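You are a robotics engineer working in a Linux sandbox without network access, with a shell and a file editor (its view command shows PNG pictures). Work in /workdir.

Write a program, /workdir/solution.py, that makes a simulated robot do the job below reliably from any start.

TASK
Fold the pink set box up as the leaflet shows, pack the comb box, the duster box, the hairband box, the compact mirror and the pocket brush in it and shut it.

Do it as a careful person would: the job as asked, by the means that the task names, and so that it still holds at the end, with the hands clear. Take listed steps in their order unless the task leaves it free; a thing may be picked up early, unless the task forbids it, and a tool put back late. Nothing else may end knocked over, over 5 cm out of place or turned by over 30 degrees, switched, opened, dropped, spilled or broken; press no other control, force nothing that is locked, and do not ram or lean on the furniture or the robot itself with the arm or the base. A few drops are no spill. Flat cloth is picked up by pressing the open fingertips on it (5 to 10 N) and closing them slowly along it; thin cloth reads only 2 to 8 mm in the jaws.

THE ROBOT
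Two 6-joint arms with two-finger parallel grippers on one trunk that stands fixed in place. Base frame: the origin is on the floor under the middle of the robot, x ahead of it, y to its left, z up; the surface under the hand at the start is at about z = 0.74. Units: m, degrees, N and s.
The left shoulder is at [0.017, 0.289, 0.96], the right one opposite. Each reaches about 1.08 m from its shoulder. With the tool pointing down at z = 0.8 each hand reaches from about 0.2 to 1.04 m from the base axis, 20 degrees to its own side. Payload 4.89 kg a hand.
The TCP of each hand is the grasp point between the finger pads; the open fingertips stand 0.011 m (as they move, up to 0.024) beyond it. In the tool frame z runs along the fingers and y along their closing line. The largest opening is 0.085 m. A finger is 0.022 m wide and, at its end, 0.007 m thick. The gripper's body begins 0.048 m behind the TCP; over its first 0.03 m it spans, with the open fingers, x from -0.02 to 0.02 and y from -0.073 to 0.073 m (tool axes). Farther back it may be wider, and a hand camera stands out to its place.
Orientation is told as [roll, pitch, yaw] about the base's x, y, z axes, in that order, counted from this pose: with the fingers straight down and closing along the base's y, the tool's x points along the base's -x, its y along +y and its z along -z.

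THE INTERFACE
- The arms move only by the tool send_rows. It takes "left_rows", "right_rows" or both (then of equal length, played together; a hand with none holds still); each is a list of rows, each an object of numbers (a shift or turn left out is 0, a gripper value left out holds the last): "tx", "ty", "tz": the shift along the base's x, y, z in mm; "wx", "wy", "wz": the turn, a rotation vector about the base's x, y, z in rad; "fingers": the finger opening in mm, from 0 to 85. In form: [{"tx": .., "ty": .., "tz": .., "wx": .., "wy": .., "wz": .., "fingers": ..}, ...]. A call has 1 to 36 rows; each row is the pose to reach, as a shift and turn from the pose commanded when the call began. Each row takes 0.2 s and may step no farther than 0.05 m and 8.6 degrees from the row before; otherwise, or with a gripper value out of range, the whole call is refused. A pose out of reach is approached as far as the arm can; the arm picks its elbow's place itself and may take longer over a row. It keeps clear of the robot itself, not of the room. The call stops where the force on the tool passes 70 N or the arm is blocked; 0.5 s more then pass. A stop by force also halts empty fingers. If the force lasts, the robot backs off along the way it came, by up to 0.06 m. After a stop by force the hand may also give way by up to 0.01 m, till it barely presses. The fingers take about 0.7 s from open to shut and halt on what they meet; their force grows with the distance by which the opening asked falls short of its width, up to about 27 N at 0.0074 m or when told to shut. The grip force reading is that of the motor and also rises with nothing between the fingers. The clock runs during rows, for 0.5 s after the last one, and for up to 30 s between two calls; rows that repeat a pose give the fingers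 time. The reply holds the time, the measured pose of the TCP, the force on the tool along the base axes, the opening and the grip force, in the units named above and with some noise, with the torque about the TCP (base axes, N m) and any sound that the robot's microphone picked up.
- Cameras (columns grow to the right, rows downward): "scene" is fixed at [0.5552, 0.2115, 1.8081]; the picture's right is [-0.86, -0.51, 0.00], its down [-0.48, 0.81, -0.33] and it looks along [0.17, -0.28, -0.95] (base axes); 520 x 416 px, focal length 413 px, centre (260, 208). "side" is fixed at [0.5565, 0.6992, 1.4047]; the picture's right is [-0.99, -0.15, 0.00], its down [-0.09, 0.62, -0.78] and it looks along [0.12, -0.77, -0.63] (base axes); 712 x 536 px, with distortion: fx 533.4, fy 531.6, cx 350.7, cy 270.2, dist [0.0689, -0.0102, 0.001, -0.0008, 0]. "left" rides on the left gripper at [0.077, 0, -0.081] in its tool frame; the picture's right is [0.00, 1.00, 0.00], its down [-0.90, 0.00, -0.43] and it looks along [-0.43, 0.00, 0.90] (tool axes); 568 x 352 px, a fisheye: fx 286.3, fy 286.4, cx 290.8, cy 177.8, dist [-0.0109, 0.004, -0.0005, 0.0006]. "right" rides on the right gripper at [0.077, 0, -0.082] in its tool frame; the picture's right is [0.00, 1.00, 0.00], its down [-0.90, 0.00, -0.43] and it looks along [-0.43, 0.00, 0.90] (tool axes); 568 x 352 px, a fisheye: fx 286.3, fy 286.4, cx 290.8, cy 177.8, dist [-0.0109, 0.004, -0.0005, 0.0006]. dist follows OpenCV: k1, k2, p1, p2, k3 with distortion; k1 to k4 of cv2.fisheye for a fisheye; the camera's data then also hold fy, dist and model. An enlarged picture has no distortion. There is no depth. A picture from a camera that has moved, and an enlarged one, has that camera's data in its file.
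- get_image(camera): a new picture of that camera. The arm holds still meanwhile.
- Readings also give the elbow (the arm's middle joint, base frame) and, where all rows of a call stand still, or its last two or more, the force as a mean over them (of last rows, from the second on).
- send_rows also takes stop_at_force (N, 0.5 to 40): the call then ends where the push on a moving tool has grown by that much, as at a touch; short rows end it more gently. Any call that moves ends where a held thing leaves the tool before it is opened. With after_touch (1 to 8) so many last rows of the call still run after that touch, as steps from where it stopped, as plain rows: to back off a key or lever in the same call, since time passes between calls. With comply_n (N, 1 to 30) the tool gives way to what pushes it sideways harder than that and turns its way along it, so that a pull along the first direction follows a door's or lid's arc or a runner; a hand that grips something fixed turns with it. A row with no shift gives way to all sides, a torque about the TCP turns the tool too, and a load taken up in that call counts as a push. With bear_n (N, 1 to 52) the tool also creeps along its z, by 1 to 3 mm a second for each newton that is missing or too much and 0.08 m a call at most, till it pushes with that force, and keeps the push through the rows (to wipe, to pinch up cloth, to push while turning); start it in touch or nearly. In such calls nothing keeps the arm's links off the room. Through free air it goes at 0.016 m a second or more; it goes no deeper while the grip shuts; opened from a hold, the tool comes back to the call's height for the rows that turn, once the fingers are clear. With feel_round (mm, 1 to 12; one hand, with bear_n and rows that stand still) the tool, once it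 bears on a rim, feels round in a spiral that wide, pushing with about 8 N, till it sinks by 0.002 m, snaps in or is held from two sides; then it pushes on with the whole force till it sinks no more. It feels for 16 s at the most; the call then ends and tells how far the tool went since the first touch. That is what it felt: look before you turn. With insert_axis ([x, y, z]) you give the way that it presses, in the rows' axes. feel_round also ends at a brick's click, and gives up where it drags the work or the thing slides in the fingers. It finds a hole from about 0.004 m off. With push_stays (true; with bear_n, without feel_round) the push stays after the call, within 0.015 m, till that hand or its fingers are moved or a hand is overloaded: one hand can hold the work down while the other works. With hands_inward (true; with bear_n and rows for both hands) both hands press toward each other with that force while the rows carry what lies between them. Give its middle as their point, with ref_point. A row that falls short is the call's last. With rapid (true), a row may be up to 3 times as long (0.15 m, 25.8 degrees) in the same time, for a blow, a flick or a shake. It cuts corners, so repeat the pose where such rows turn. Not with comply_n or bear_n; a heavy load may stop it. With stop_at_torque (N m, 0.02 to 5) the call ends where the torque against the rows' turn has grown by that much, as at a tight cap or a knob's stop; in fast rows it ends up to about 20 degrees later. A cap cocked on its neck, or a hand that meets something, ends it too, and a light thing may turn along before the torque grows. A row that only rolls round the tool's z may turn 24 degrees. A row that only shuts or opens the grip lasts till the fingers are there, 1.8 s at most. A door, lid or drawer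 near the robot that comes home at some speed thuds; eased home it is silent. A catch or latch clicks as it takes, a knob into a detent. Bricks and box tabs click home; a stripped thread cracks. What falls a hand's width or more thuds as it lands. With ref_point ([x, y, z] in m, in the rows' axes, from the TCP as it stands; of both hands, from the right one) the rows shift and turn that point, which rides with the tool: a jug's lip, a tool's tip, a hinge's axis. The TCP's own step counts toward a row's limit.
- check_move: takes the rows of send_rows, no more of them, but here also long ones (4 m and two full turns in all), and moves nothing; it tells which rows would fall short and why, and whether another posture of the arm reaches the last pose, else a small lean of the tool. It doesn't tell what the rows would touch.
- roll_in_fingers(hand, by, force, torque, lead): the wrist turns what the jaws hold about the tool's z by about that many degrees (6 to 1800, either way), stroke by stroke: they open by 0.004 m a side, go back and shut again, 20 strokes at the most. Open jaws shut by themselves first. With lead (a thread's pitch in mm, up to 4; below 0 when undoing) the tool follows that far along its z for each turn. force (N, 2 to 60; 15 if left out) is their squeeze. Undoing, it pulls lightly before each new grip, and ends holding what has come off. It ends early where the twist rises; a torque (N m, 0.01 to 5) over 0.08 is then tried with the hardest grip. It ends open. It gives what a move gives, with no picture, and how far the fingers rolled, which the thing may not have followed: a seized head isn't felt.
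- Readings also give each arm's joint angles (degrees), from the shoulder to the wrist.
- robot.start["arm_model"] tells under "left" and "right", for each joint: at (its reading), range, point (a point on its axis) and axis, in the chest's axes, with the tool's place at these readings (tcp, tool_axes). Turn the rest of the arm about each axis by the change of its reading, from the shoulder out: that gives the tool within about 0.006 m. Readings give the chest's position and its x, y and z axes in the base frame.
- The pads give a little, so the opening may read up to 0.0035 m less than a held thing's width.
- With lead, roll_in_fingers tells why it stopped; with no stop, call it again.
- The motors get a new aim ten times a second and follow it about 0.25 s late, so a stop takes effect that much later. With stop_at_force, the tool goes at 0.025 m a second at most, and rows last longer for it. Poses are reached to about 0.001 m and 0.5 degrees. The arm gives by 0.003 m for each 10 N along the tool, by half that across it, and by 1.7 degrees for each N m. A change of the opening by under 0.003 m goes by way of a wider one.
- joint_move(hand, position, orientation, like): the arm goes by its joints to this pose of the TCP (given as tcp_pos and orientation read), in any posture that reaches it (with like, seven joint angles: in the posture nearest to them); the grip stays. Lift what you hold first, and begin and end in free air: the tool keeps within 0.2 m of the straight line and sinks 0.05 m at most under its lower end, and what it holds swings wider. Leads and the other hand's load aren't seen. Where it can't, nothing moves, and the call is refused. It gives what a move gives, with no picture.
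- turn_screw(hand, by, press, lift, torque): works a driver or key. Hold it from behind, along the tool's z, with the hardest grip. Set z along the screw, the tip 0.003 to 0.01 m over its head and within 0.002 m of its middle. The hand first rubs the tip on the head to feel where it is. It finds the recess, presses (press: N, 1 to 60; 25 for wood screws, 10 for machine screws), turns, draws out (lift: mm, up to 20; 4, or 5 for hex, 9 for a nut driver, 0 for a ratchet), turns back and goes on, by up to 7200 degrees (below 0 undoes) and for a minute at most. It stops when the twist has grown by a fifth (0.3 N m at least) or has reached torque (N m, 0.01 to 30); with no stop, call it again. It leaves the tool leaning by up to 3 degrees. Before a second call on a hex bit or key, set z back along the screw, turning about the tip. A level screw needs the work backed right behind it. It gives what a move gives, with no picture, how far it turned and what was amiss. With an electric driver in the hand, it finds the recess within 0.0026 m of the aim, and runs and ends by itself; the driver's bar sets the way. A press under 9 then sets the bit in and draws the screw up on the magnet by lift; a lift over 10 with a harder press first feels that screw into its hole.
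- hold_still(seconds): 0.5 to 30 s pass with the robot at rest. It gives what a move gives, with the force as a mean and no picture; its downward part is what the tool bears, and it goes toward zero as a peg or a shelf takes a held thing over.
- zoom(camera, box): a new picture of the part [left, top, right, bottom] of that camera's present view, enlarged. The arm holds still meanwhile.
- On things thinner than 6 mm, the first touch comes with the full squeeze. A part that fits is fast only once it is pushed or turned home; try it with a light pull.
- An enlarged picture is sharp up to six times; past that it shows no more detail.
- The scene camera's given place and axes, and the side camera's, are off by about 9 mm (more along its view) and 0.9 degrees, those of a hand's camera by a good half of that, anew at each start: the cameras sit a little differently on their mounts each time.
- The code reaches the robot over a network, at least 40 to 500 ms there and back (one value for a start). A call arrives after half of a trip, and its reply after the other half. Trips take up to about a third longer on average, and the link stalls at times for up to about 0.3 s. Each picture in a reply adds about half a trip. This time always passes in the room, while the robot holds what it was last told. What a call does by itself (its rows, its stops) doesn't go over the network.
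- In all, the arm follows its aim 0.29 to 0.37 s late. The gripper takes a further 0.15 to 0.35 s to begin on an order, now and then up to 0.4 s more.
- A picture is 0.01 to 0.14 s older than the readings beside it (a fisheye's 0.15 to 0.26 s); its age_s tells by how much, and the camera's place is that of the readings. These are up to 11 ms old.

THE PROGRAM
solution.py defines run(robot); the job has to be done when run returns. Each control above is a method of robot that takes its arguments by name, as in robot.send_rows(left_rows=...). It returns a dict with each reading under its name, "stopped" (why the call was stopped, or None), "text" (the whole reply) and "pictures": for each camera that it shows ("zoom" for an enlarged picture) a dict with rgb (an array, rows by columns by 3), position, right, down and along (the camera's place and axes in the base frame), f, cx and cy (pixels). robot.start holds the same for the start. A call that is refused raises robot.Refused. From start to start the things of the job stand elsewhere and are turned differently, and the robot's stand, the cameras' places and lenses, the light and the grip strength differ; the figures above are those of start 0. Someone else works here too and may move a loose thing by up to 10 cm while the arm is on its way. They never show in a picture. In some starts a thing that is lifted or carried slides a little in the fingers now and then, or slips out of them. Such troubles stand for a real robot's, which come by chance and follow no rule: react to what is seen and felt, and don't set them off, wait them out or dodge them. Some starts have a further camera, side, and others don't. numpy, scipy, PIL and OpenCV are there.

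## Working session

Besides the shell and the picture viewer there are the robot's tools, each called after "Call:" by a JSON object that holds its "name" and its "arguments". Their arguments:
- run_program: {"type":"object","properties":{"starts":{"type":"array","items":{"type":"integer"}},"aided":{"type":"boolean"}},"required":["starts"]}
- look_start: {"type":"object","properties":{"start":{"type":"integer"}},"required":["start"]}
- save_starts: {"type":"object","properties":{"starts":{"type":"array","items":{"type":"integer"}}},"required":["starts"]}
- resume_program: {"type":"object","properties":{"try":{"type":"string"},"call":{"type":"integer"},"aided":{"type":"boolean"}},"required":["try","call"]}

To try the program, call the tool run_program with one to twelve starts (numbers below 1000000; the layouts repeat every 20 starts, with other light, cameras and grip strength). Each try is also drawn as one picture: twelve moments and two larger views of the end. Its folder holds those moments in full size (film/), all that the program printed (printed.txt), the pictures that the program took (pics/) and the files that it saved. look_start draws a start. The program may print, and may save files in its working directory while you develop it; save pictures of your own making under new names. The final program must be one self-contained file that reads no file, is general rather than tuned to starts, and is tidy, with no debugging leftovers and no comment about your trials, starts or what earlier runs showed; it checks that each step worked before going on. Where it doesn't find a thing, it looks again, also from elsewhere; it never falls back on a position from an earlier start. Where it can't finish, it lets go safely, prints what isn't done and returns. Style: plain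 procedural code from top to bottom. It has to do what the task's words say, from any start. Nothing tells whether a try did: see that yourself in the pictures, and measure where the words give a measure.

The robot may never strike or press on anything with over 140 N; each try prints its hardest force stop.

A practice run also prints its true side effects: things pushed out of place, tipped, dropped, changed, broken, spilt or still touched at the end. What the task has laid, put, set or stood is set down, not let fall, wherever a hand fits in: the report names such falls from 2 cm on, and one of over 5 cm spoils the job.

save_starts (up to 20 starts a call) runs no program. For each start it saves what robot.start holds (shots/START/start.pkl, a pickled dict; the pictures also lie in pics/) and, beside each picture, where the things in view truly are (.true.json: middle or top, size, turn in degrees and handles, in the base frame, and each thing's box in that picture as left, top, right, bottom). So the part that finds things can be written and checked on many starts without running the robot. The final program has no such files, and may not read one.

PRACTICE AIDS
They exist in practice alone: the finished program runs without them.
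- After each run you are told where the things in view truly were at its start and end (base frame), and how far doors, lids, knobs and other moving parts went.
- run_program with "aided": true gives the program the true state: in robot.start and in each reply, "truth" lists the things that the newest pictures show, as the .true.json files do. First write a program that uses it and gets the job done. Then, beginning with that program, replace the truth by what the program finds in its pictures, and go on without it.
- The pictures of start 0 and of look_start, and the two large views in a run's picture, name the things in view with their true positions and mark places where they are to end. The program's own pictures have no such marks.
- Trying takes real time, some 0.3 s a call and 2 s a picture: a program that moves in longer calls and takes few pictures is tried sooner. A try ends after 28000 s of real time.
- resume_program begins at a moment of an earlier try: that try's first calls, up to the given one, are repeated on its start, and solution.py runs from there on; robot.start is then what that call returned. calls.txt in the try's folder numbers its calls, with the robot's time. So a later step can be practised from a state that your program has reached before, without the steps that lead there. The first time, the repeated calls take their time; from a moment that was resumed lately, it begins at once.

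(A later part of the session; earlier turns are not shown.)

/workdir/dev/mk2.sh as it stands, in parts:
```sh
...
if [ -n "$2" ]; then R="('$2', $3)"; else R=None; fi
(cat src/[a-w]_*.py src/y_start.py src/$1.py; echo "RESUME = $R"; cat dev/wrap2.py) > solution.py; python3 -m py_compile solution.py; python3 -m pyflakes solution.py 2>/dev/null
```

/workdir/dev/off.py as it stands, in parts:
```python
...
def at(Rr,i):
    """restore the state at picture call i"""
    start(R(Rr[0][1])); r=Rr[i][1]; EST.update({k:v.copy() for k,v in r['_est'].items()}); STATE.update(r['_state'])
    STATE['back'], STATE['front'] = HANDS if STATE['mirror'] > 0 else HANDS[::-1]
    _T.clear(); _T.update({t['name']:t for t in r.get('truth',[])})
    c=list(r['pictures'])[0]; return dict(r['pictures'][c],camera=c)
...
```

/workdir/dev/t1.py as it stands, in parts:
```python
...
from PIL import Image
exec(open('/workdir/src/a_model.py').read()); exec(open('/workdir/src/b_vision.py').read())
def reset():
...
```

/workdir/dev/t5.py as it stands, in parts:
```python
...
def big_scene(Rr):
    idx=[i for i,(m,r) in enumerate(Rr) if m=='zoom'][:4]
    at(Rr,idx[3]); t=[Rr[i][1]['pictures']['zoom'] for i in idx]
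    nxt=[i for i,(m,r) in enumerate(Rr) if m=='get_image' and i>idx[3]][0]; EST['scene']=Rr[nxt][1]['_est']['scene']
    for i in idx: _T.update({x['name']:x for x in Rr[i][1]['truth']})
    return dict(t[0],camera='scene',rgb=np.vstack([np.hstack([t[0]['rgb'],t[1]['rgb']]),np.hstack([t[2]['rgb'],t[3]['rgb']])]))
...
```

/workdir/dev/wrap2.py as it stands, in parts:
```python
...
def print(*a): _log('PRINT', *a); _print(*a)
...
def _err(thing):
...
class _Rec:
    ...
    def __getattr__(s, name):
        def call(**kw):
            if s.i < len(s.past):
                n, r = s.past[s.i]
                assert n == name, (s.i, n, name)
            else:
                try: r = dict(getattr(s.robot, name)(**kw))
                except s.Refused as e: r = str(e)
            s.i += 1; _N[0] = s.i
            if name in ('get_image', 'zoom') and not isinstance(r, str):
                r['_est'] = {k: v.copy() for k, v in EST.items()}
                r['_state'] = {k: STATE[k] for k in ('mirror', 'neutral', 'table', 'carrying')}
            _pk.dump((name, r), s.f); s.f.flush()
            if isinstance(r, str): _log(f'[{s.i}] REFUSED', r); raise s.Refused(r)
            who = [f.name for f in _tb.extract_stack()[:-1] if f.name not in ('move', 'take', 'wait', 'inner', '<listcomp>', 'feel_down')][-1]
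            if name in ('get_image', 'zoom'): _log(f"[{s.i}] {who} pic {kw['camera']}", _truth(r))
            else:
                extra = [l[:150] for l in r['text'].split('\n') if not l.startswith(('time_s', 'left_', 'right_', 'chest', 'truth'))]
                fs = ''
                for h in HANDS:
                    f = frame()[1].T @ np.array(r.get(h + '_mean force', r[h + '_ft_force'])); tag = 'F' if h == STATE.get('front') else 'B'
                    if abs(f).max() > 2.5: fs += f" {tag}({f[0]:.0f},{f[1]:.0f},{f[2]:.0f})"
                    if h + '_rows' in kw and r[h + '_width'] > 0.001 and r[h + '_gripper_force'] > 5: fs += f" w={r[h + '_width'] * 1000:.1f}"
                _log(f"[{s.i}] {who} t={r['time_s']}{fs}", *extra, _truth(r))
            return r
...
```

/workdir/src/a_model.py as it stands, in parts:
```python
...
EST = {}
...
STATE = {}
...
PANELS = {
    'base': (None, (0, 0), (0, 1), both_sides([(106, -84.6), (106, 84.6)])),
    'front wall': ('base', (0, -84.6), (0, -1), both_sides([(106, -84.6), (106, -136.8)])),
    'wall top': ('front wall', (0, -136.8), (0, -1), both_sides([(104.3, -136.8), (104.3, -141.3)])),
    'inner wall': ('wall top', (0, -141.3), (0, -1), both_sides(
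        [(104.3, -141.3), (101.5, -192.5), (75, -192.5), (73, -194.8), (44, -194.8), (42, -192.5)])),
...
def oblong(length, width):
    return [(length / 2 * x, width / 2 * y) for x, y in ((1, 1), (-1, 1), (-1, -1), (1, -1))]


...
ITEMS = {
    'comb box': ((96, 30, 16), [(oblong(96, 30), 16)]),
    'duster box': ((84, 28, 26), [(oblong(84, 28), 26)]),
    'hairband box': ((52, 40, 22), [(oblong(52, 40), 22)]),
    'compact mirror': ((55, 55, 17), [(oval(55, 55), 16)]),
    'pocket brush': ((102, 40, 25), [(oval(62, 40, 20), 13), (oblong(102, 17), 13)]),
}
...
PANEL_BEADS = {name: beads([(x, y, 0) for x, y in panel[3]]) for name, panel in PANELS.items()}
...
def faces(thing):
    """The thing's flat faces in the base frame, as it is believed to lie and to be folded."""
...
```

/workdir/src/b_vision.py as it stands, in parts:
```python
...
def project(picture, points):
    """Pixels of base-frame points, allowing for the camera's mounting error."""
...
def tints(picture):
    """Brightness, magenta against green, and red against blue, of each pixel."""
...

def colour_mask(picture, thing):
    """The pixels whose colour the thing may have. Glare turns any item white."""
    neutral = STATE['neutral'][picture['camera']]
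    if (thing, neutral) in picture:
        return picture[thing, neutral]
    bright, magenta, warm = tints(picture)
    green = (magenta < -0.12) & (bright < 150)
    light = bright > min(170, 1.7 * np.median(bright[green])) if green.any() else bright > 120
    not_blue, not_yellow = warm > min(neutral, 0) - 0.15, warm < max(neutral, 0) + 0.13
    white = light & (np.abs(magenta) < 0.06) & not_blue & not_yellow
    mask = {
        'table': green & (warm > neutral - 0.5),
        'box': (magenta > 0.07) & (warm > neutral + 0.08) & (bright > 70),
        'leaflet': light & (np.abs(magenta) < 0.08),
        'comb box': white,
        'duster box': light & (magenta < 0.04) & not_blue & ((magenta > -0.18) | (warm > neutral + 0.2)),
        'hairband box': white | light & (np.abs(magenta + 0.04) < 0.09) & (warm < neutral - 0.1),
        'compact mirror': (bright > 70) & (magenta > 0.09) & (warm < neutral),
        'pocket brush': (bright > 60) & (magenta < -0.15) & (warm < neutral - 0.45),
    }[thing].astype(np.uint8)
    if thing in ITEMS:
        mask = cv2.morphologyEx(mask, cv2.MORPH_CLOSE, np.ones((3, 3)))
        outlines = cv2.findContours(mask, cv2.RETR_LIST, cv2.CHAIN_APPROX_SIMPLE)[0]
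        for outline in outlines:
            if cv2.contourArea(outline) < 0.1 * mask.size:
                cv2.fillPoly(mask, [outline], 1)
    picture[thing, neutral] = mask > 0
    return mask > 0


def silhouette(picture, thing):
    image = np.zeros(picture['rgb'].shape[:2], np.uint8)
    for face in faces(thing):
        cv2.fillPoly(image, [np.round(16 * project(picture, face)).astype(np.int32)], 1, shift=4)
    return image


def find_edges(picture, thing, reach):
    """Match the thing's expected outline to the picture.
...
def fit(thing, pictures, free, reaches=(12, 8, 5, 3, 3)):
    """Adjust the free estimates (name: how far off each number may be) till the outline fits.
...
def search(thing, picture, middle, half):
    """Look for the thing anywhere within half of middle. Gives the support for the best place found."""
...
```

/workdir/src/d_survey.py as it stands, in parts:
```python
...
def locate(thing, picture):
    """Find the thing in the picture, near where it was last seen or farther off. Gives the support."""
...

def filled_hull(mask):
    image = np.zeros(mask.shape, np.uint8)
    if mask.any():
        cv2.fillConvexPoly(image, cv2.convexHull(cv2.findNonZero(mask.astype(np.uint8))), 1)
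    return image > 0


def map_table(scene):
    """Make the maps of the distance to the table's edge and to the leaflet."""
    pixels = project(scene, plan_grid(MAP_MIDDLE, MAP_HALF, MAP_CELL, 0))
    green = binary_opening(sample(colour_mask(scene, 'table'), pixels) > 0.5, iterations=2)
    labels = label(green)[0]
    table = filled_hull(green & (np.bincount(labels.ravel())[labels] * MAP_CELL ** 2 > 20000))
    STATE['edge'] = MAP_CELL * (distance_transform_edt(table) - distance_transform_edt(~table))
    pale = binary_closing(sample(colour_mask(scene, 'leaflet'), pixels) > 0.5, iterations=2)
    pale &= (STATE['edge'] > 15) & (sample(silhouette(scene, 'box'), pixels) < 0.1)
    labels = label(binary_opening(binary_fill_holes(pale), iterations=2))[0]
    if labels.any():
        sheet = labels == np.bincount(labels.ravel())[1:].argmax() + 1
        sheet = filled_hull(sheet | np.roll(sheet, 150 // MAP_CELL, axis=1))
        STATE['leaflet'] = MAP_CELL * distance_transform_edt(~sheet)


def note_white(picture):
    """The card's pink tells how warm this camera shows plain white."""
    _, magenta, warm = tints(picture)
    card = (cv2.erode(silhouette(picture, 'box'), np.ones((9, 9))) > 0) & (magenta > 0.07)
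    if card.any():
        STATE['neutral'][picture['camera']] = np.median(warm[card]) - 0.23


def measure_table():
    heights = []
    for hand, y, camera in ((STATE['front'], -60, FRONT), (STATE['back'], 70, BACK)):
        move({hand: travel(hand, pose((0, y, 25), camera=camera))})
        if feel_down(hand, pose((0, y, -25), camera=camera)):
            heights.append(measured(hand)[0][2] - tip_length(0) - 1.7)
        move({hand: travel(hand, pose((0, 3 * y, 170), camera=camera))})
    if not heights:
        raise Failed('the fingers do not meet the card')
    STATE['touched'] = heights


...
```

View /workdir/dev/a.png

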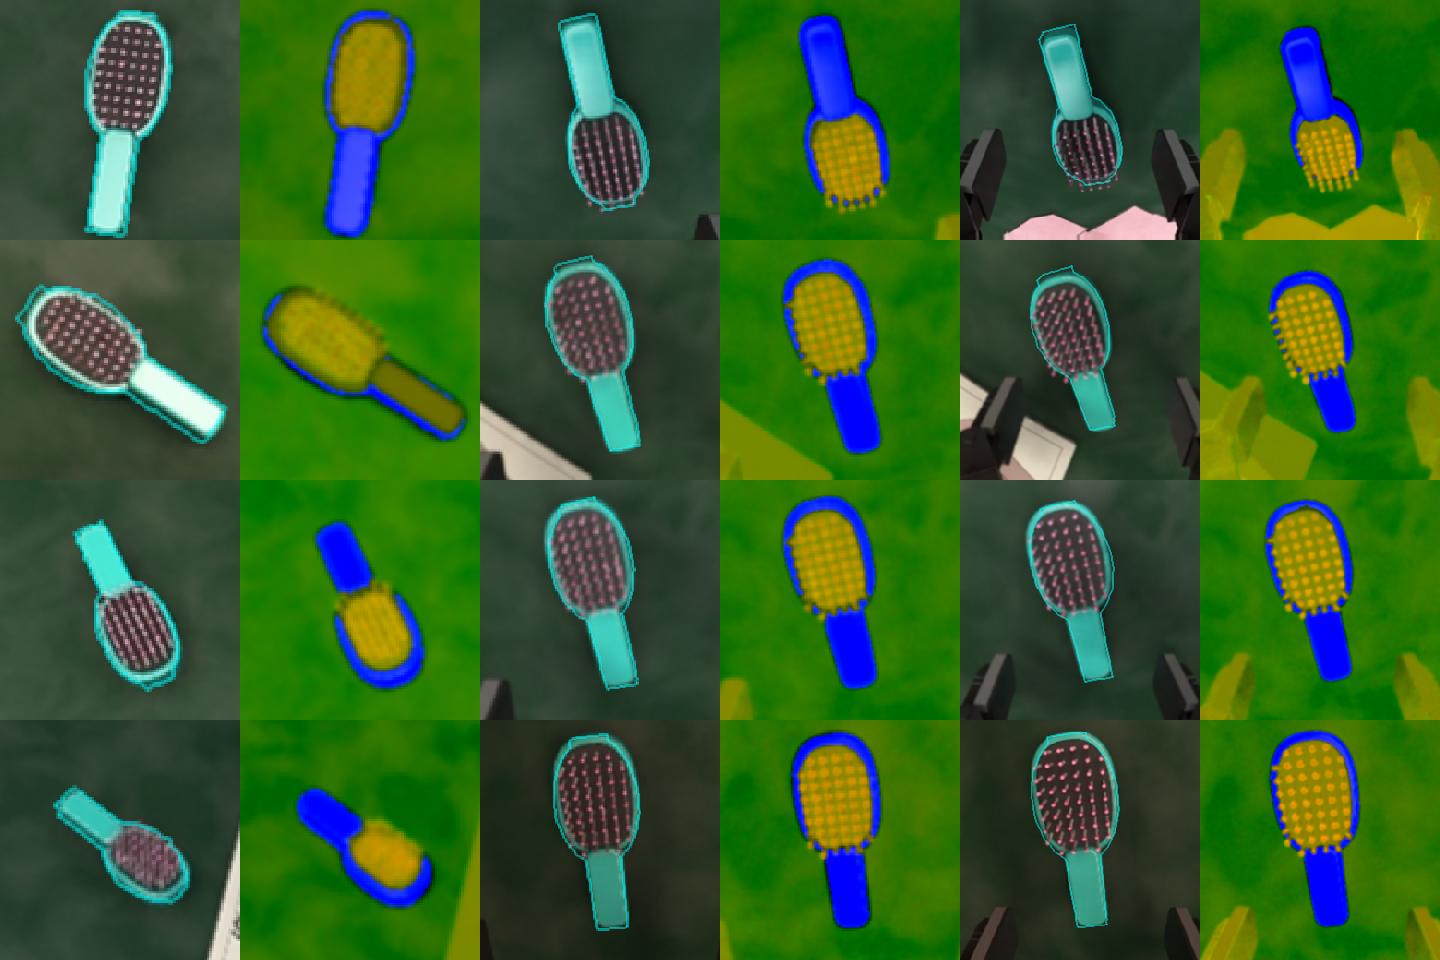

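```bash
cd /workdir; python3 - <<'E'
s=open('src/b_vision.py').read()
old=s[s.index("def colour_mask"):s.index("def silhouette")]
new='''def filled_hull(mask):
    image = np.zeros(mask.shape, np.uint8)
    if mask.any():
        cv2.fillConvexPoly(image, cv2.convexHull(cv2.findNonZero(mask.astype(np.uint8))), 1)
    return image > 0


def grown(mask, size):
    return cv2.dilate(mask.astype(np.uint8), np.ones((2 * size + 1, 2 * size + 1))) > 0


def colour_mask(picture, thing):
    """The pixels whose colour the thing may have. Glare turns an item white."""
    neutral = STATE['neutral'][picture['camera']]
    if (thing, neutral) in picture:
        return picture[thing, neutral]
    bright, magenta, warm = tints(picture)
    teal = (bright > 70) & (magenta < -0.15) & (warm < neutral - 0.45)
    green = (magenta < -0.1) & (bright < 150) & ~teal
    pink = (magenta > 0.07) & (warm > neutral + 0.08) & (bright > 70)
    light = bright > (min(170, 1.7 * np.median(bright[green])) if green.any() else 120)
    not_blue, not_yellow = warm > min(neutral, 0) - 0.15, warm < max(neutral, 0) + 0.13
    white = light & (np.abs(magenta) < 0.06) & not_blue & not_yellow
    mask = {
        'table': green,
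        'box': pink,
        'leaflet': light & (np.abs(magenta) < 0.08),
        'comb box': white,
        'duster box': light & (magenta < 0.04) & not_blue & ((magenta > -0.18) | (warm > neutral + 0.2)),
        'hairband box': white | light & (np.abs(magenta + 0.04) < 0.09) & (warm < neutral - 0.1),
        'compact mirror': (bright > 70) & (magenta > 0.09) & (warm < neutral),
        'pocket brush': teal,
    }[thing]
    if thing == 'pocket brush':
        labels, count = label(grown(teal, 14))
        for group in range(1, count + 1):
            mask = mask | grown(filled_hull(teal & (labels == group)), 2) & ~green & ~(pink & light)
    if thing in ITEMS:
        mask = ~grown(~grown(mask, 1), 1)
        gaps = label(~mask)[0]
        mask |= np.bincount(gaps.ravel())[gaps] < 5000
    picture[thing, neutral] = mask
    return mask


'''
open('src/b_vision.py','w').write(s.replace(old,new))
s=open('src/d_survey.py').read()
s=s[:s.index("def filled_hull")]+s[s.index("def map_table"):]
s=s.replace("STATE['touched'] = heights","STATE['table'] = min(heights)")
open('src/d_survey.py','w').write(s)
s=open('src/a_model.py').read()
s=s.replace("(oblong(102, 17), 13)]","([(0, 8.5), (-51, 8.5), (-51, -8.5), (0, -8.5)], 13)]")
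open('src/a_model.py','w').write(s)
s=open('dev/wrap2.py').read()
s=s.replace("'chest', 'truth'))]","'chest', 'truth', 'left joints', 'right joints'))]").replace("l[:150]","l[:90]")
open('dev/wrap2.py','w').write(s)
E
cat > dev/t6.py <<'E'
exec(open('/workdir/dev/t5.py').read().split("if __name__")[0])
acc={}
for s in (0,1,2,3,5,7,8,9,13,14,17,19):
    Rr=rec(f'034_start{s}'); pic=big_scene(Rr); n='pocket brush'
    out=f"{s} {search(n,pic,(700,0),720):.2f}{_err(n)[4:]}"
    g=[i for i,(m,r) in enumerate(Rr) if m=='get_image']
    for i in g[-2:]:
        pic=at(Rr,i); out+=f" {locate(n,pic):.2f}{_err(n)[4:]}"
    b,m,w=tints(pic); out+=f" tm={np.median(m[b<110]):.2f} |"
    E={k:v.copy() for k,v in EST.items()}; neutral=dict(STATE['neutral'])
    for i in g[1:7]:
        pic=at(Rr,i); EST.update({k:v.copy() for k,v in E.items()})
        idx,nr,edge,tot=find_edges(pic,'box',3); P=np.vstack(faces('box'))[idx]; res=((edge-project(pic,P))*nr).sum(1)
        # px -> mm
        J=np.stack([(project(pic,P+d)-project(pic,P)) for d in np.eye(3)[:2]],2); k=np.linalg.norm(np.einsum('ni,nij->nj',nr,J),axis=1)
        for j,r in zip(idx,res/k): acc.setdefault(j,[]).append(r)
        sup=fit('box',[pic],{'box':(8,8,2)}); out+=f" {_err('box')[4:]}"
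    print(out)
P=np.vstack(list(PANEL_BEADS.values())); names=sum([[n]*len(b) for n,b in PANEL_BEADS.items()],[]); j0=0
for n,b in PANEL_BEADS.items():
    c=np.array(PANELS[n][3],float); line=''
    for a,e in zip(c,np.roll(c,-1,0)):
        m=int(np.linalg.norm(e-a)/5)+1; v=sum([acc.get(j,[]) for j in range(j0,j0+m)],[]); j0+=m
        if len(v)>60: line+=f" ({(a[0]+e[0])/2:.0f},{(a[1]+e[1])/2:.0f}):{np.median(v):.1f}"
    if line: print(n,line)
E
python3 dev/t6.py
```

```text
0 0.89(1.4,0.2,2.4) 0.91(-0.3,0.7,0.1) 0.91(-2.0,0.1,0.0) tm=-0.30 | (-0.1,0.4,-0.01) (0.1,0.5,-0.02) (-0.1,0.5,0.09) (-0.1,0.6,0.09) (-0.2,0.4,0.04) (-0.2,0.6,0.07)
1 0.90(-0.6,-2.5,-0.1) 0.90(0.3,0.3,0.4) 0.91(-1.6,-0.5,0.2) tm=-0.27 | (-0.2,2.0,0.09) (0.3,1.4,-0.07) (-0.0,1.9,0.16) (-0.0,1.5,0.09) (0.1,2.3,0.13) (0.4,-0.1,0.05)
2 0.90(2.3,1.5,1.2) 0.90(2.4,1.1,0.0) 0.92(2.1,0.2,0.3) tm=-0.30 | (-0.3,-0.1,0.06) (-0.4,-0.1,0.09) (-0.1,-0.5,0.16) (-0.1,0.1,0.11) (-0.7,-0.2,0.05) (-0.3,0.1,0.05)
3 0.89(0.3,-1.0,-2.3) 0.90(0.1,-0.3,0.2) 0.89(-2.8,-1.0,-0.6) tm=-0.30 | (-0.0,0.3,0.12) (0.1,-0.6,0.10) (0.3,0.2,0.03) (0.4,-0.3,0.07) (0.5,0.2,0.07) (0.7,-1.4,0.10)
5 0.92(2.0,-1.6,2.0) 0.92(2.6,-0.4,-0.5) 0.93(2.3,-1.0,-0.2) tm=-0.29 | (-0.4,0.9,-0.06) (-0.5,1.0,-0.12) (-0.3,0.6,-0.14) (-0.2,1.0,-0.19) (-0.5,0.8,-0.13) (-0.7,1.2,-0.20)
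7 0.82(-1.7,0.8,2.7) 0.89(0.3,-1.4,-0.5) 0.92(0.2,-0.9,-0.2) tm=-0.30 | (0.6,-0.6,-0.24) (0.9,-0.5,-0.23) (0.9,-0.2,-0.21) (0.6,-0.2,-0.14) (0.8,-0.7,-0.23) (0.9,-0.5,-0.30)
8 0.88(1.4,0.9,3.7) 0.88(3.1,-1.0,0.2) 0.93(2.5,-0.1,0.3) tm=-0.29 | (-0.0,1.6,-0.01) (0.1,0.9,-0.14) (0.2,1.4,-0.00) (0.2,0.8,0.02) (0.5,1.8,-0.03) (0.5,0.5,-0.03)
9 0.91(0.8,-0.1,2.5) 0.91(2.0,-0.1,-0.4) 0.93(2.4,-0.6,-0.4) tm=-0.33 | (0.1,0.0,-0.06) (0.3,0.1,-0.01) (0.3,-0.1,0.05) (0.1,0.5,0.03) (-0.0,-0.5,-0.00) (-0.2,0.2,0.01)
13 0.87(2.1,-0.1,3.3) 0.94(2.7,-1.1,-0.1) 0.94(2.5,-1.0,0.1) tm=-0.26 | (-0.0,1.9,-0.03) (0.3,1.3,-0.13) (0.6,1.7,0.02) (0.4,1.3,-0.01) (0.5,1.8,-0.03) (0.6,-0.4,-0.05)
14 0.76(0.7,-0.2,3.9) 0.92(1.6,0.0,0.1) 0.94(1.1,-0.4,-0.2) tm=-0.29 | (0.5,0.2,-0.15) (1.2,0.5,-0.12) (0.7,0.1,-0.12) (0.5,0.5,-0.11) (0.4,-0.1,-0.18) (0.6,0.5,-0.23)
17 0.87(3.0,-0.9,2.5) 0.92(2.0,1.6,0.9) 0.91(0.2,1.1,1.9) tm=-0.29 | (-0.8,0.3,0.18) (-0.4,-0.4,0.17) (-0.4,0.2,0.07) (-0.5,0.1,0.13) (-0.3,0.2,0.10) (-0.4,-0.4,0.11)
19 0.90(-0.7,0.9,0.7) 0.94(0.4,-0.8,0.1) 0.92(1.6,-1.0,-0.2) tm=-0.29 | (0.4,0.4,-0.26) (0.9,0.1,-0.33) (0.8,0.4,-0.21) (0.5,0.2,-0.20) (0.7,0.2,-0.26) (1.0,-0.3,-0.32)
inner wall  (103,-167):-0.3 (88,-192):0.2 (58,-195):-0.0 (0,-192):0.2 (-58,-195):-0.1 (-88,-192):0.2 (-103,-167):-0.1
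lid  (104,218):0.6 (0,299):0.6 (-104,218):0.3
flap  (92,321):0.3 (0,344):-0.1 (-92,321):0.2
far wall  (158,0):-0.1
far front ear  (128,-143):-0.1 (152,-133):-0.2 (157,-103):0.0
far back ear  (128,138):0.5 (152,129):0.1 (157,101):0.1
far wing  (120,149):0.6 (132,161):-0.5 (143,180):-0.6 (148,234):0.0 (125,286):0.1
near wall  (-158,0):-0.1
near front ear  (-128,-143):-0.1 (-152,-133):-0.1 (-157,-103):0.1
near back ear  (-128,138):0.4 (-152,129):0.0 (-157,101):0.1
near wing  (-120,149):0.7 (-132,161):-0.4 (-143,180):-0.6 (-148,234):-0.0 (-125,286):-0.0
```

```bash
cd /workdir; ls; ls src dev; cat src/a_model.py src/b_vision.py
```

```text
__pycache__
dev
pics
runs
shots
solution.py
src
start0
dev:
a.png
b.png
cam.py
e1.py
e10.py
e11.py
e12.py
e13.py
e14.py
e15.py
e16.py
e17.py
e18.py
e19.py
e2.py
e20.py
e21.py
e22.py
e23.py
e24.py
e25.py
e3.py
e4.py
e5.py
e6.py
e7.py
e8.py
e9.py
f.py
geom.py
lg.py
lib.py
mk.sh
mk2.sh
off.py
rec.py
rect.py
sheet.py
survey.py
t1.py
t2.py
t3.py
t4.py
t5.py
t6.py
wrap.py
wrap2.py

src:
a_model.py
b_vision.py
c_motion.py
d_survey.py
x_survey.py
y_start.py
"""Fold the pink set box, pack the five travel items in it and shut it.

Lengths are in mm and angles in degrees. Work points are given in the box frame: the origin is on
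the table under the middle of the box's base, X points away from the robot, Y toward the lid, Z up.
The "front" hand works on the side of the front wall, the "back" hand on the side of the lid.
"""
import re

import cv2
import numpy as np
from scipy.ndimage import (binary_closing, binary_fill_holes, binary_opening, distance_transform_edt, label,
                           map_coordinates)
from scipy.spatial.transform import Rotation

UP = np.array([0.0, 0.0, 1.0])
HANDS = ('left', 'right')
ARM_BASE = {'left': np.array([60.0, 420.0]), 'right': np.array([60.0, -420.0])}
TOOL_DOWN = np.diag([-1.0, 1.0, -1.0])
NEAR, FRONT, BACK = (-1, 0, 0), (0, -1, 0), (0, 1, 0)
SIDES = {'far': 1, 'near': -1}
MAP_MIDDLE, MAP_HALF, MAP_CELL = np.array([700.0, 0.0]), 800, 5

# What is known so far: x, y, heading of each thing, each crease's angle, each camera's mounting error.
EST = {}
# The robot, its last reply, the hands' roles and the poses last commanded.
STATE = {}


class Failed(Exception):
    """A step cannot be finished."""


def sind(angle):
    return np.sin(np.radians(angle))


def cosd(angle):
    return np.cos(np.radians(angle))


def unit(vector):
    return np.asarray(vector, float) / np.linalg.norm(vector)


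def heading(vector):
    return np.degrees(np.arctan2(vector[1], vector[0]))


def wrap(angle):
    return (angle + 180) % 360 - 180


# ---------------------------------------------------------------- shapes of the box and the items

def both_sides(half):
    return half + [(-x, y) for x, y in half[::-1]]


# Panel: parent, a point of its crease, the way it points when flat, its outline when flat.
PANELS = {
    'base': (None, (0, 0), (0, 1), both_sides([(106, -84.6), (106, 84.6)])),
    'front wall': ('base', (0, -84.6), (0, -1), both_sides([(106, -84.6), (106, -136.8)])),
    'wall top': ('front wall', (0, -136.8), (0, -1), both_sides([(104.3, -136.8), (104.3, -141.3)])),
    'inner wall': ('wall top', (0, -141.3), (0, -1), both_sides(
        [(104.3, -141.3), (101.5, -192.5), (75, -192.5), (73, -194.8), (44, -194.8), (42, -192.5)])),
    'back wall': ('base', (0, 84.6), (0, 1), both_sides([(106, 84.6), (106, 136.7)])),
    'lid': ('back wall', (0, 136.7), (0, 1), both_sides([(103.5, 136.7), (103.5, 298.6)])),
    'flap': ('lid', (0, 298.6), (0, 1), both_sides([(98, 298.6), (87, 344)])),
}
for side, s in SIDES.items():
    PANELS[side + ' wall'] = ('base', (106 * s, 0), (s, 0), [
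        (x * s, y) for x, y in [(106, -82.3), (158.4, -82.3), (158.4, 82.3), (106, 82.3)]])
    PANELS[side + ' front ear'] = (side + ' wall', (0, -82.3), (0, -1), [
        (x * s, y) for x, y in [(108, -82.3), (108, -143), (147, -143), (156.8, -123), (156.8, -82.3)]])
    PANELS[side + ' back ear'] = (side + ' wall', (0, 82.3), (0, 1), [
        (x * s, y) for x, y in [(108, 82.3), (108, 138.5), (147, 138.5), (156.8, 119), (156.8, 82.3)]])
    PANELS[side + ' wing'] = ('lid', (102.5 * s, 0), (s, 0), [
        (x * s, y) for x, y in [(102.5, 142), (114, 145.5), (125, 152.5), (138, 169), (148, 190), (148, 277.5),
                                (102.5, 293.6)]])
LOOSE_PANELS = ('far wall', 'near wall', 'far wing', 'near wing', 'flap')


def oblong(length, width):
    return [(length / 2 * x, width / 2 * y) for x, y in ((1, 1), (-1, 1), (-1, -1), (1, -1))]


def oval(length, width, middle=0):
    return [(middle + length / 2 * cosd(a), width / 2 * sind(a)) for a in range(0, 360, 20)]


# Item: length, width and height, and the outlines and heights of its parts.
ITEMS = {
    'comb box': ((96, 30, 16), [(oblong(96, 30), 16)]),
    'duster box': ((84, 28, 26), [(oblong(84, 28), 26)]),
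    'hairband box': ((52, 40, 22), [(oblong(52, 40), 22)]),
    'compact mirror': ((55, 55, 17), [(oval(55, 55), 16)]),
    'pocket brush': ((102, 40, 25), [(oval(62, 40, 20), 13), ([(0, 8.5), (-51, 8.5), (-51, -8.5), (0, -8.5)], 13)]),
}


def frame(thing='box', place=None):
    """Origin and axes of a thing in the base frame."""
    x, y, angle = EST[thing] if place is None else place
    along, across = np.array([cosd(angle), sind(angle), 0]), np.array([sind(angle), -cosd(angle), 0])
    axes = (across * STATE['mirror'], along) if thing == 'box' else (along, -across)
    return np.array([x, y, STATE['table']]), np.column_stack(axes + (UP,))


def to_base(points, thing='box', place=None):
    origin, axes = frame(thing, place)
    return origin + np.asarray(points, float) @ axes.T


def to_work(points, place=None):
    origin, axes = frame('box', place)
    return (np.asarray(points, float) - origin) @ axes


def beads(corners, spacing=5):
    """Points all round a polygon."""
    corners = np.asarray(corners, float)
    return np.vstack([np.linspace(a, b, int(np.linalg.norm(b - a) / spacing) + 1, endpoint=False)
                      for a, b in zip(corners, np.roll(corners, -1, axis=0))])


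PANEL_BEADS = {name: beads([(x, y, 0) for x, y in panel[3]]) for name, panel in PANELS.items()}
ITEM_BEADS = {name: [] for name in ITEMS}
for name, (_, parts) in ITEMS.items():
    for corners, height in parts:
        ITEM_BEADS[name] += [beads([(x, y, z) for x, y in corners], 3) for z in np.linspace(0, height, 4)]


def faces(thing):
    """The thing's flat faces in the base frame, as it is believed to lie and to be folded."""
    if thing != 'box':
        return [to_base(points, thing) for points in ITEM_BEADS[thing]]
    placed = {None: (np.eye(3), 0.85 * UP)}
    for name, (parent, crease, outward, _) in PANELS.items():
        turn = cv2.Rodrigues(np.radians(EST[name][0]) * np.array([outward[1], -outward[0], 0.0]))[0]
        rotation, shift = placed[parent]
        crease = np.array(crease + (0,), float)
        placed[name] = (rotation @ turn, shift + rotation @ (crease - turn @ crease))
    return [to_base(PANEL_BEADS[name] @ placed[name][0].T + placed[name][1]) for name in PANELS]


def set_folds(angles):
    EST.update({name: np.array([float(angle)]) for name, angle in angles.items()})


# ---------------------------------------------------------------- pictures

def project(picture, points):
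    """Pixels of base-frame points, allowing for the camera's mounting error."""
    error = EST[picture['camera']]
    axes = np.column_stack([picture['right'], picture['down'], picture['along']])
    origin = 1000 * np.asarray(picture['position']) + axes @ error[:3]
    seen = (points - origin) @ (axes @ cv2.Rodrigues(np.radians(error[3:]))[0])
    if picture.get('model') == 'fisheye':
        radius = np.hypot(seen[..., 0], seen[..., 1]) + 1e-9
        angle = np.arctan2(radius, seen[..., 2])
        scale = angle * np.polyval(list(picture['dist'])[::-1] + [1], angle ** 2) / radius
    else:
        scale = 1 / seen[..., 2]
    return seen[..., :2] * scale[..., None] * [picture['f'], picture.get('fy', picture['f'])] + [
        picture['cx'] - 0.5, picture['cy'] - 0.5]


def sample(image, pixels):
    return cv2.remap(image.astype(np.float32), pixels.astype(np.float32), None, cv2.INTER_LINEAR)


def tints(picture):
    """Brightness, magenta against green, and red against blue, of each pixel."""
    if 'tints' not in picture:
        smooth = cv2.GaussianBlur(picture['rgb'].astype(np.float32), (0, 0), 0.8)
        red, green, blue = np.moveaxis(np.log(smooth + 4), 2, 0)
        picture['tints'] = smooth.max(axis=2), (red + blue) / 2 - green, red - blue
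    return picture['tints']


def filled_hull(mask):
    image = np.zeros(mask.shape, np.uint8)
    if mask.any():
        cv2.fillConvexPoly(image, cv2.convexHull(cv2.findNonZero(mask.astype(np.uint8))), 1)
    return image > 0


def grown(mask, size):
    return cv2.dilate(mask.astype(np.uint8), np.ones((2 * size + 1, 2 * size + 1))) > 0


def colour_mask(picture, thing):
    """The pixels whose colour the thing may have. Glare turns an item white."""
    neutral = STATE['neutral'][picture['camera']]
    if (thing, neutral) in picture:
        return picture[thing, neutral]
    bright, magenta, warm = tints(picture)
    teal = (bright > 70) & (magenta < -0.15) & (warm < neutral - 0.45)
    green = (magenta < -0.1) & (bright < 150) & ~teal
    pink = (magenta > 0.07) & (warm > neutral + 0.08) & (bright > 70)
    light = bright > (min(170, 1.7 * np.median(bright[green])) if green.any() else 120)
    not_blue, not_yellow = warm > min(neutral, 0) - 0.15, warm < max(neutral, 0) + 0.13
    white = light & (np.abs(magenta) < 0.06) & not_blue & not_yellow
    mask = {
        'table': green,
        'box': pink,
        'leaflet': light & (np.abs(magenta) < 0.08),
        'comb box': white,
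        'duster box': light & (magenta < 0.04) & not_blue & ((magenta > -0.18) | (warm > neutral + 0.2)),
        'hairband box': white | light & (np.abs(magenta + 0.04) < 0.09) & (warm < neutral - 0.1),
        'compact mirror': (bright > 70) & (magenta > 0.09) & (warm < neutral),
        'pocket brush': teal,
    }[thing]
    if thing == 'pocket brush':
        labels, count = label(grown(teal, 14))
        for group in range(1, count + 1):
            mask = mask | grown(filled_hull(teal & (labels == group)), 2) & ~green & ~(pink & light)
    if thing in ITEMS:
        mask = ~grown(~grown(mask, 1), 1)
        gaps = label(~mask)[0]
        mask |= np.bincount(gaps.ravel())[gaps] < 5000
    picture[thing, neutral] = mask
    return mask


def silhouette(picture, thing):
    image = np.zeros(picture['rgb'].shape[:2], np.uint8)
    for face in faces(thing):
        cv2.fillPoly(image, [np.round(16 * project(picture, face)).astype(np.int32)], 1, shift=4)
    return image


def find_edges(picture, thing, reach):
    """Match the thing's expected outline to the picture.

    Gives the matched points' indices, their outward normals, the pixels where the edge
    really is, and how many points were looked for.
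    """
    rings = [project(picture, face) for face in faces(thing)]
    pixels = np.vstack(rings)
    normals = np.vstack([np.roll(ring, -1, axis=0) - ring for ring in rings])[:, ::-1] * [1, -1]
    normals /= np.linalg.norm(normals, axis=1, keepdims=True) + 1e-9
    covered = sample(silhouette(picture, thing), pixels[:, None] + normals[:, None] * np.array([[-3], [3]])) > 0.3
    normals[covered[:, 1]] *= -1
    in_view = ((pixels > 6) & (pixels < np.array(picture['rgb'].shape[1::-1]) - 7)).all(axis=1)
    index = np.flatnonzero((covered[:, 0] != covered[:, 1]) & in_view)
    if not len(index):
        return index, normals[index], pixels[index], 0
    steps = np.arange(-reach - 3, reach + 3.1, 0.5)
    probes = pixels[index, None] + normals[index, None] * steps[:, None]
    mask = colour_mask(picture, thing)
    inside = sample(mask, probes)
    level = sample(picture['rgb'][..., 0] / 255 if thing == 'box' else cv2.blur(mask * 1.0, (3, 3)), probes)
    drop = (level[:, 4:-8] - level[:, 8:-4]) * (inside[:, :-12] > 0.5) * (inside[:, 12:] < 0.5)
    steps = steps[6:-6]
    best = np.argmax(drop * (1 - 0.5 * np.abs(steps) / reach), axis=1)
    weight = np.clip(drop, 0, 1) ** 2 * (np.abs(steps - steps[best, None]) <= 1.5)
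    offset = (weight @ steps) / (weight.sum(axis=1) + 1e-9)
    found = drop[np.arange(len(best)), best] > 0.08
    edge = pixels[index] + normals[index] * offset[:, None]
    return index[found], normals[index][found], edge[found], len(index)


def fit(thing, pictures, free, reaches=(12, 8, 5, 3, 3)):
    """Adjust the free estimates (name: how far off each number may be) till the outline fits.

    Gives the share of the outline in view that the pictures bear out.
    """
    slots = [(name, i) for name, spread in free.items() for i in range(len(spread))]
    spread = np.concatenate(list(free.values())).astype(float)
    EST.update({name: EST[name].copy() for name in free})
    moved, support = np.zeros(len(slots)), 0
    for reach in reaches:
        matches = [find_edges(picture, thing, reach) for picture in pictures]

        def misfit():
            points = np.vstack(faces(thing))
            return np.concatenate([((project(picture, points[index]) - edge) * normals).sum(axis=1)
                                   for picture, (index, normals, edge, _) in zip(pictures, matches)])

        errors = misfit()
        slopes = np.zeros((len(errors), len(slots)))
        for k, (name, i) in enumerate(slots):
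            EST[name][i] += 0.01
            slopes[:, k] = (misfit() - errors) / 0.01
            EST[name][i] -= 0.01
        step = np.zeros(len(slots))
        for scale in (reach / 2, reach / 3, reach / 4, reach / 5):
            weighted = slopes.T / (1 + ((errors + slopes @ step) / scale) ** 2) ** 2 / (1 + reach / 3)
            step = -np.linalg.solve(weighted @ slopes + np.diag(spread ** -2), weighted @ errors + moved / spread ** 2)
        for (name, i), change in zip(slots, step):
            EST[name][i] += change
        moved += step
        support = (np.abs(errors + slopes @ step) < 1.5).sum() / max(20, sum(match[3] for match in matches))
    return support


def plan_grid(middle, half, spacing, height):
    """Base-frame points of a square, level grid."""
    ticks = np.arange(-half, half + 1, spacing)
    x, y = np.meshgrid(middle[0] + ticks, middle[1] + ticks)
    return np.dstack([x, y, np.full(x.shape, STATE['table'] + height)])


def middle_and_axis(points):
    spread = np.cov(points[:, :2].T)
    return points[:, :2].mean(axis=0), heading([spread[0, 0] - spread[1, 1], 2 * spread[0, 1]]) / 2


def may_lie_at(name, point):
    """An item lies on the table, not on the leaflet's face and not where another one is."""
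    others = [np.linalg.norm(EST[other][:2] - point) for other in STATE['found'] - {name}]
    return clearance('edge', point) > 0 and clearance('leaflet', point) > 0 and min(others, default=99) > 20


def overlap(picture, name):
    """How well an item's expected outline covers the patch of its colour there, from 0 to 1."""
    drawn, labels = silhouette(picture, name) > 0, label(colour_mask(picture, name))[0]
    patch = labels == np.bincount(labels[drawn], minlength=2)[1:].argmax() + 1
    return (drawn & patch).sum() / max(1, (drawn | patch).sum())


def search(thing, picture, middle, half):
    """Look for the thing anywhere within half of middle. Gives the support for the best place found."""
    if thing == 'box':
        spacing, height, area, reaches = 4, 0, 110000, (30, 24, 18, 12, 8, 5, 3, 3)
    else:
        length, breadth, tall = ITEMS[thing][0]
        spacing, height, area, reaches = 1.5, tall / 2, length * breadth, (10, 7, 5, 3, 3)
    grid = plan_grid(middle, half, spacing, height)
    pixels = project(picture, grid)
    labels = label(sample(colour_mask(picture, thing), pixels) > 0.5)[0]
    sizes = np.bincount(labels.ravel()) * spacing ** 2 / area
    best, best_place = 0, EST[thing]
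    for blob in np.flatnonzero((sizes[1:] > 0.15) & (sizes[1:] < 2.5)) + 1:
        centre, axis = middle_and_axis(grid[labels == blob])
        if thing != 'box' and not may_lie_at(thing, centre):
            continue
        around = plan_grid(centre, 100 * spacing, 2 * spacing, height)
        for angle in (axis, axis + 180, best_place[2]):
            EST[thing] = np.array([centre[0], centre[1], angle])
            for _ in range(2):
                drawn = around[sample(silhouette(picture, thing), project(picture, around)) > 0.5]
                if len(drawn):
                    EST[thing][:2] += centre - drawn[:, :2].mean(axis=0)
            support = fit(thing, [picture], {thing: (50, 50, 30)}, reaches)
            if thing != 'box':
                support = overlap(picture, thing)
            if support > best:
                best, best_place = support, EST[thing]
    EST[thing] = best_place
    return best
```

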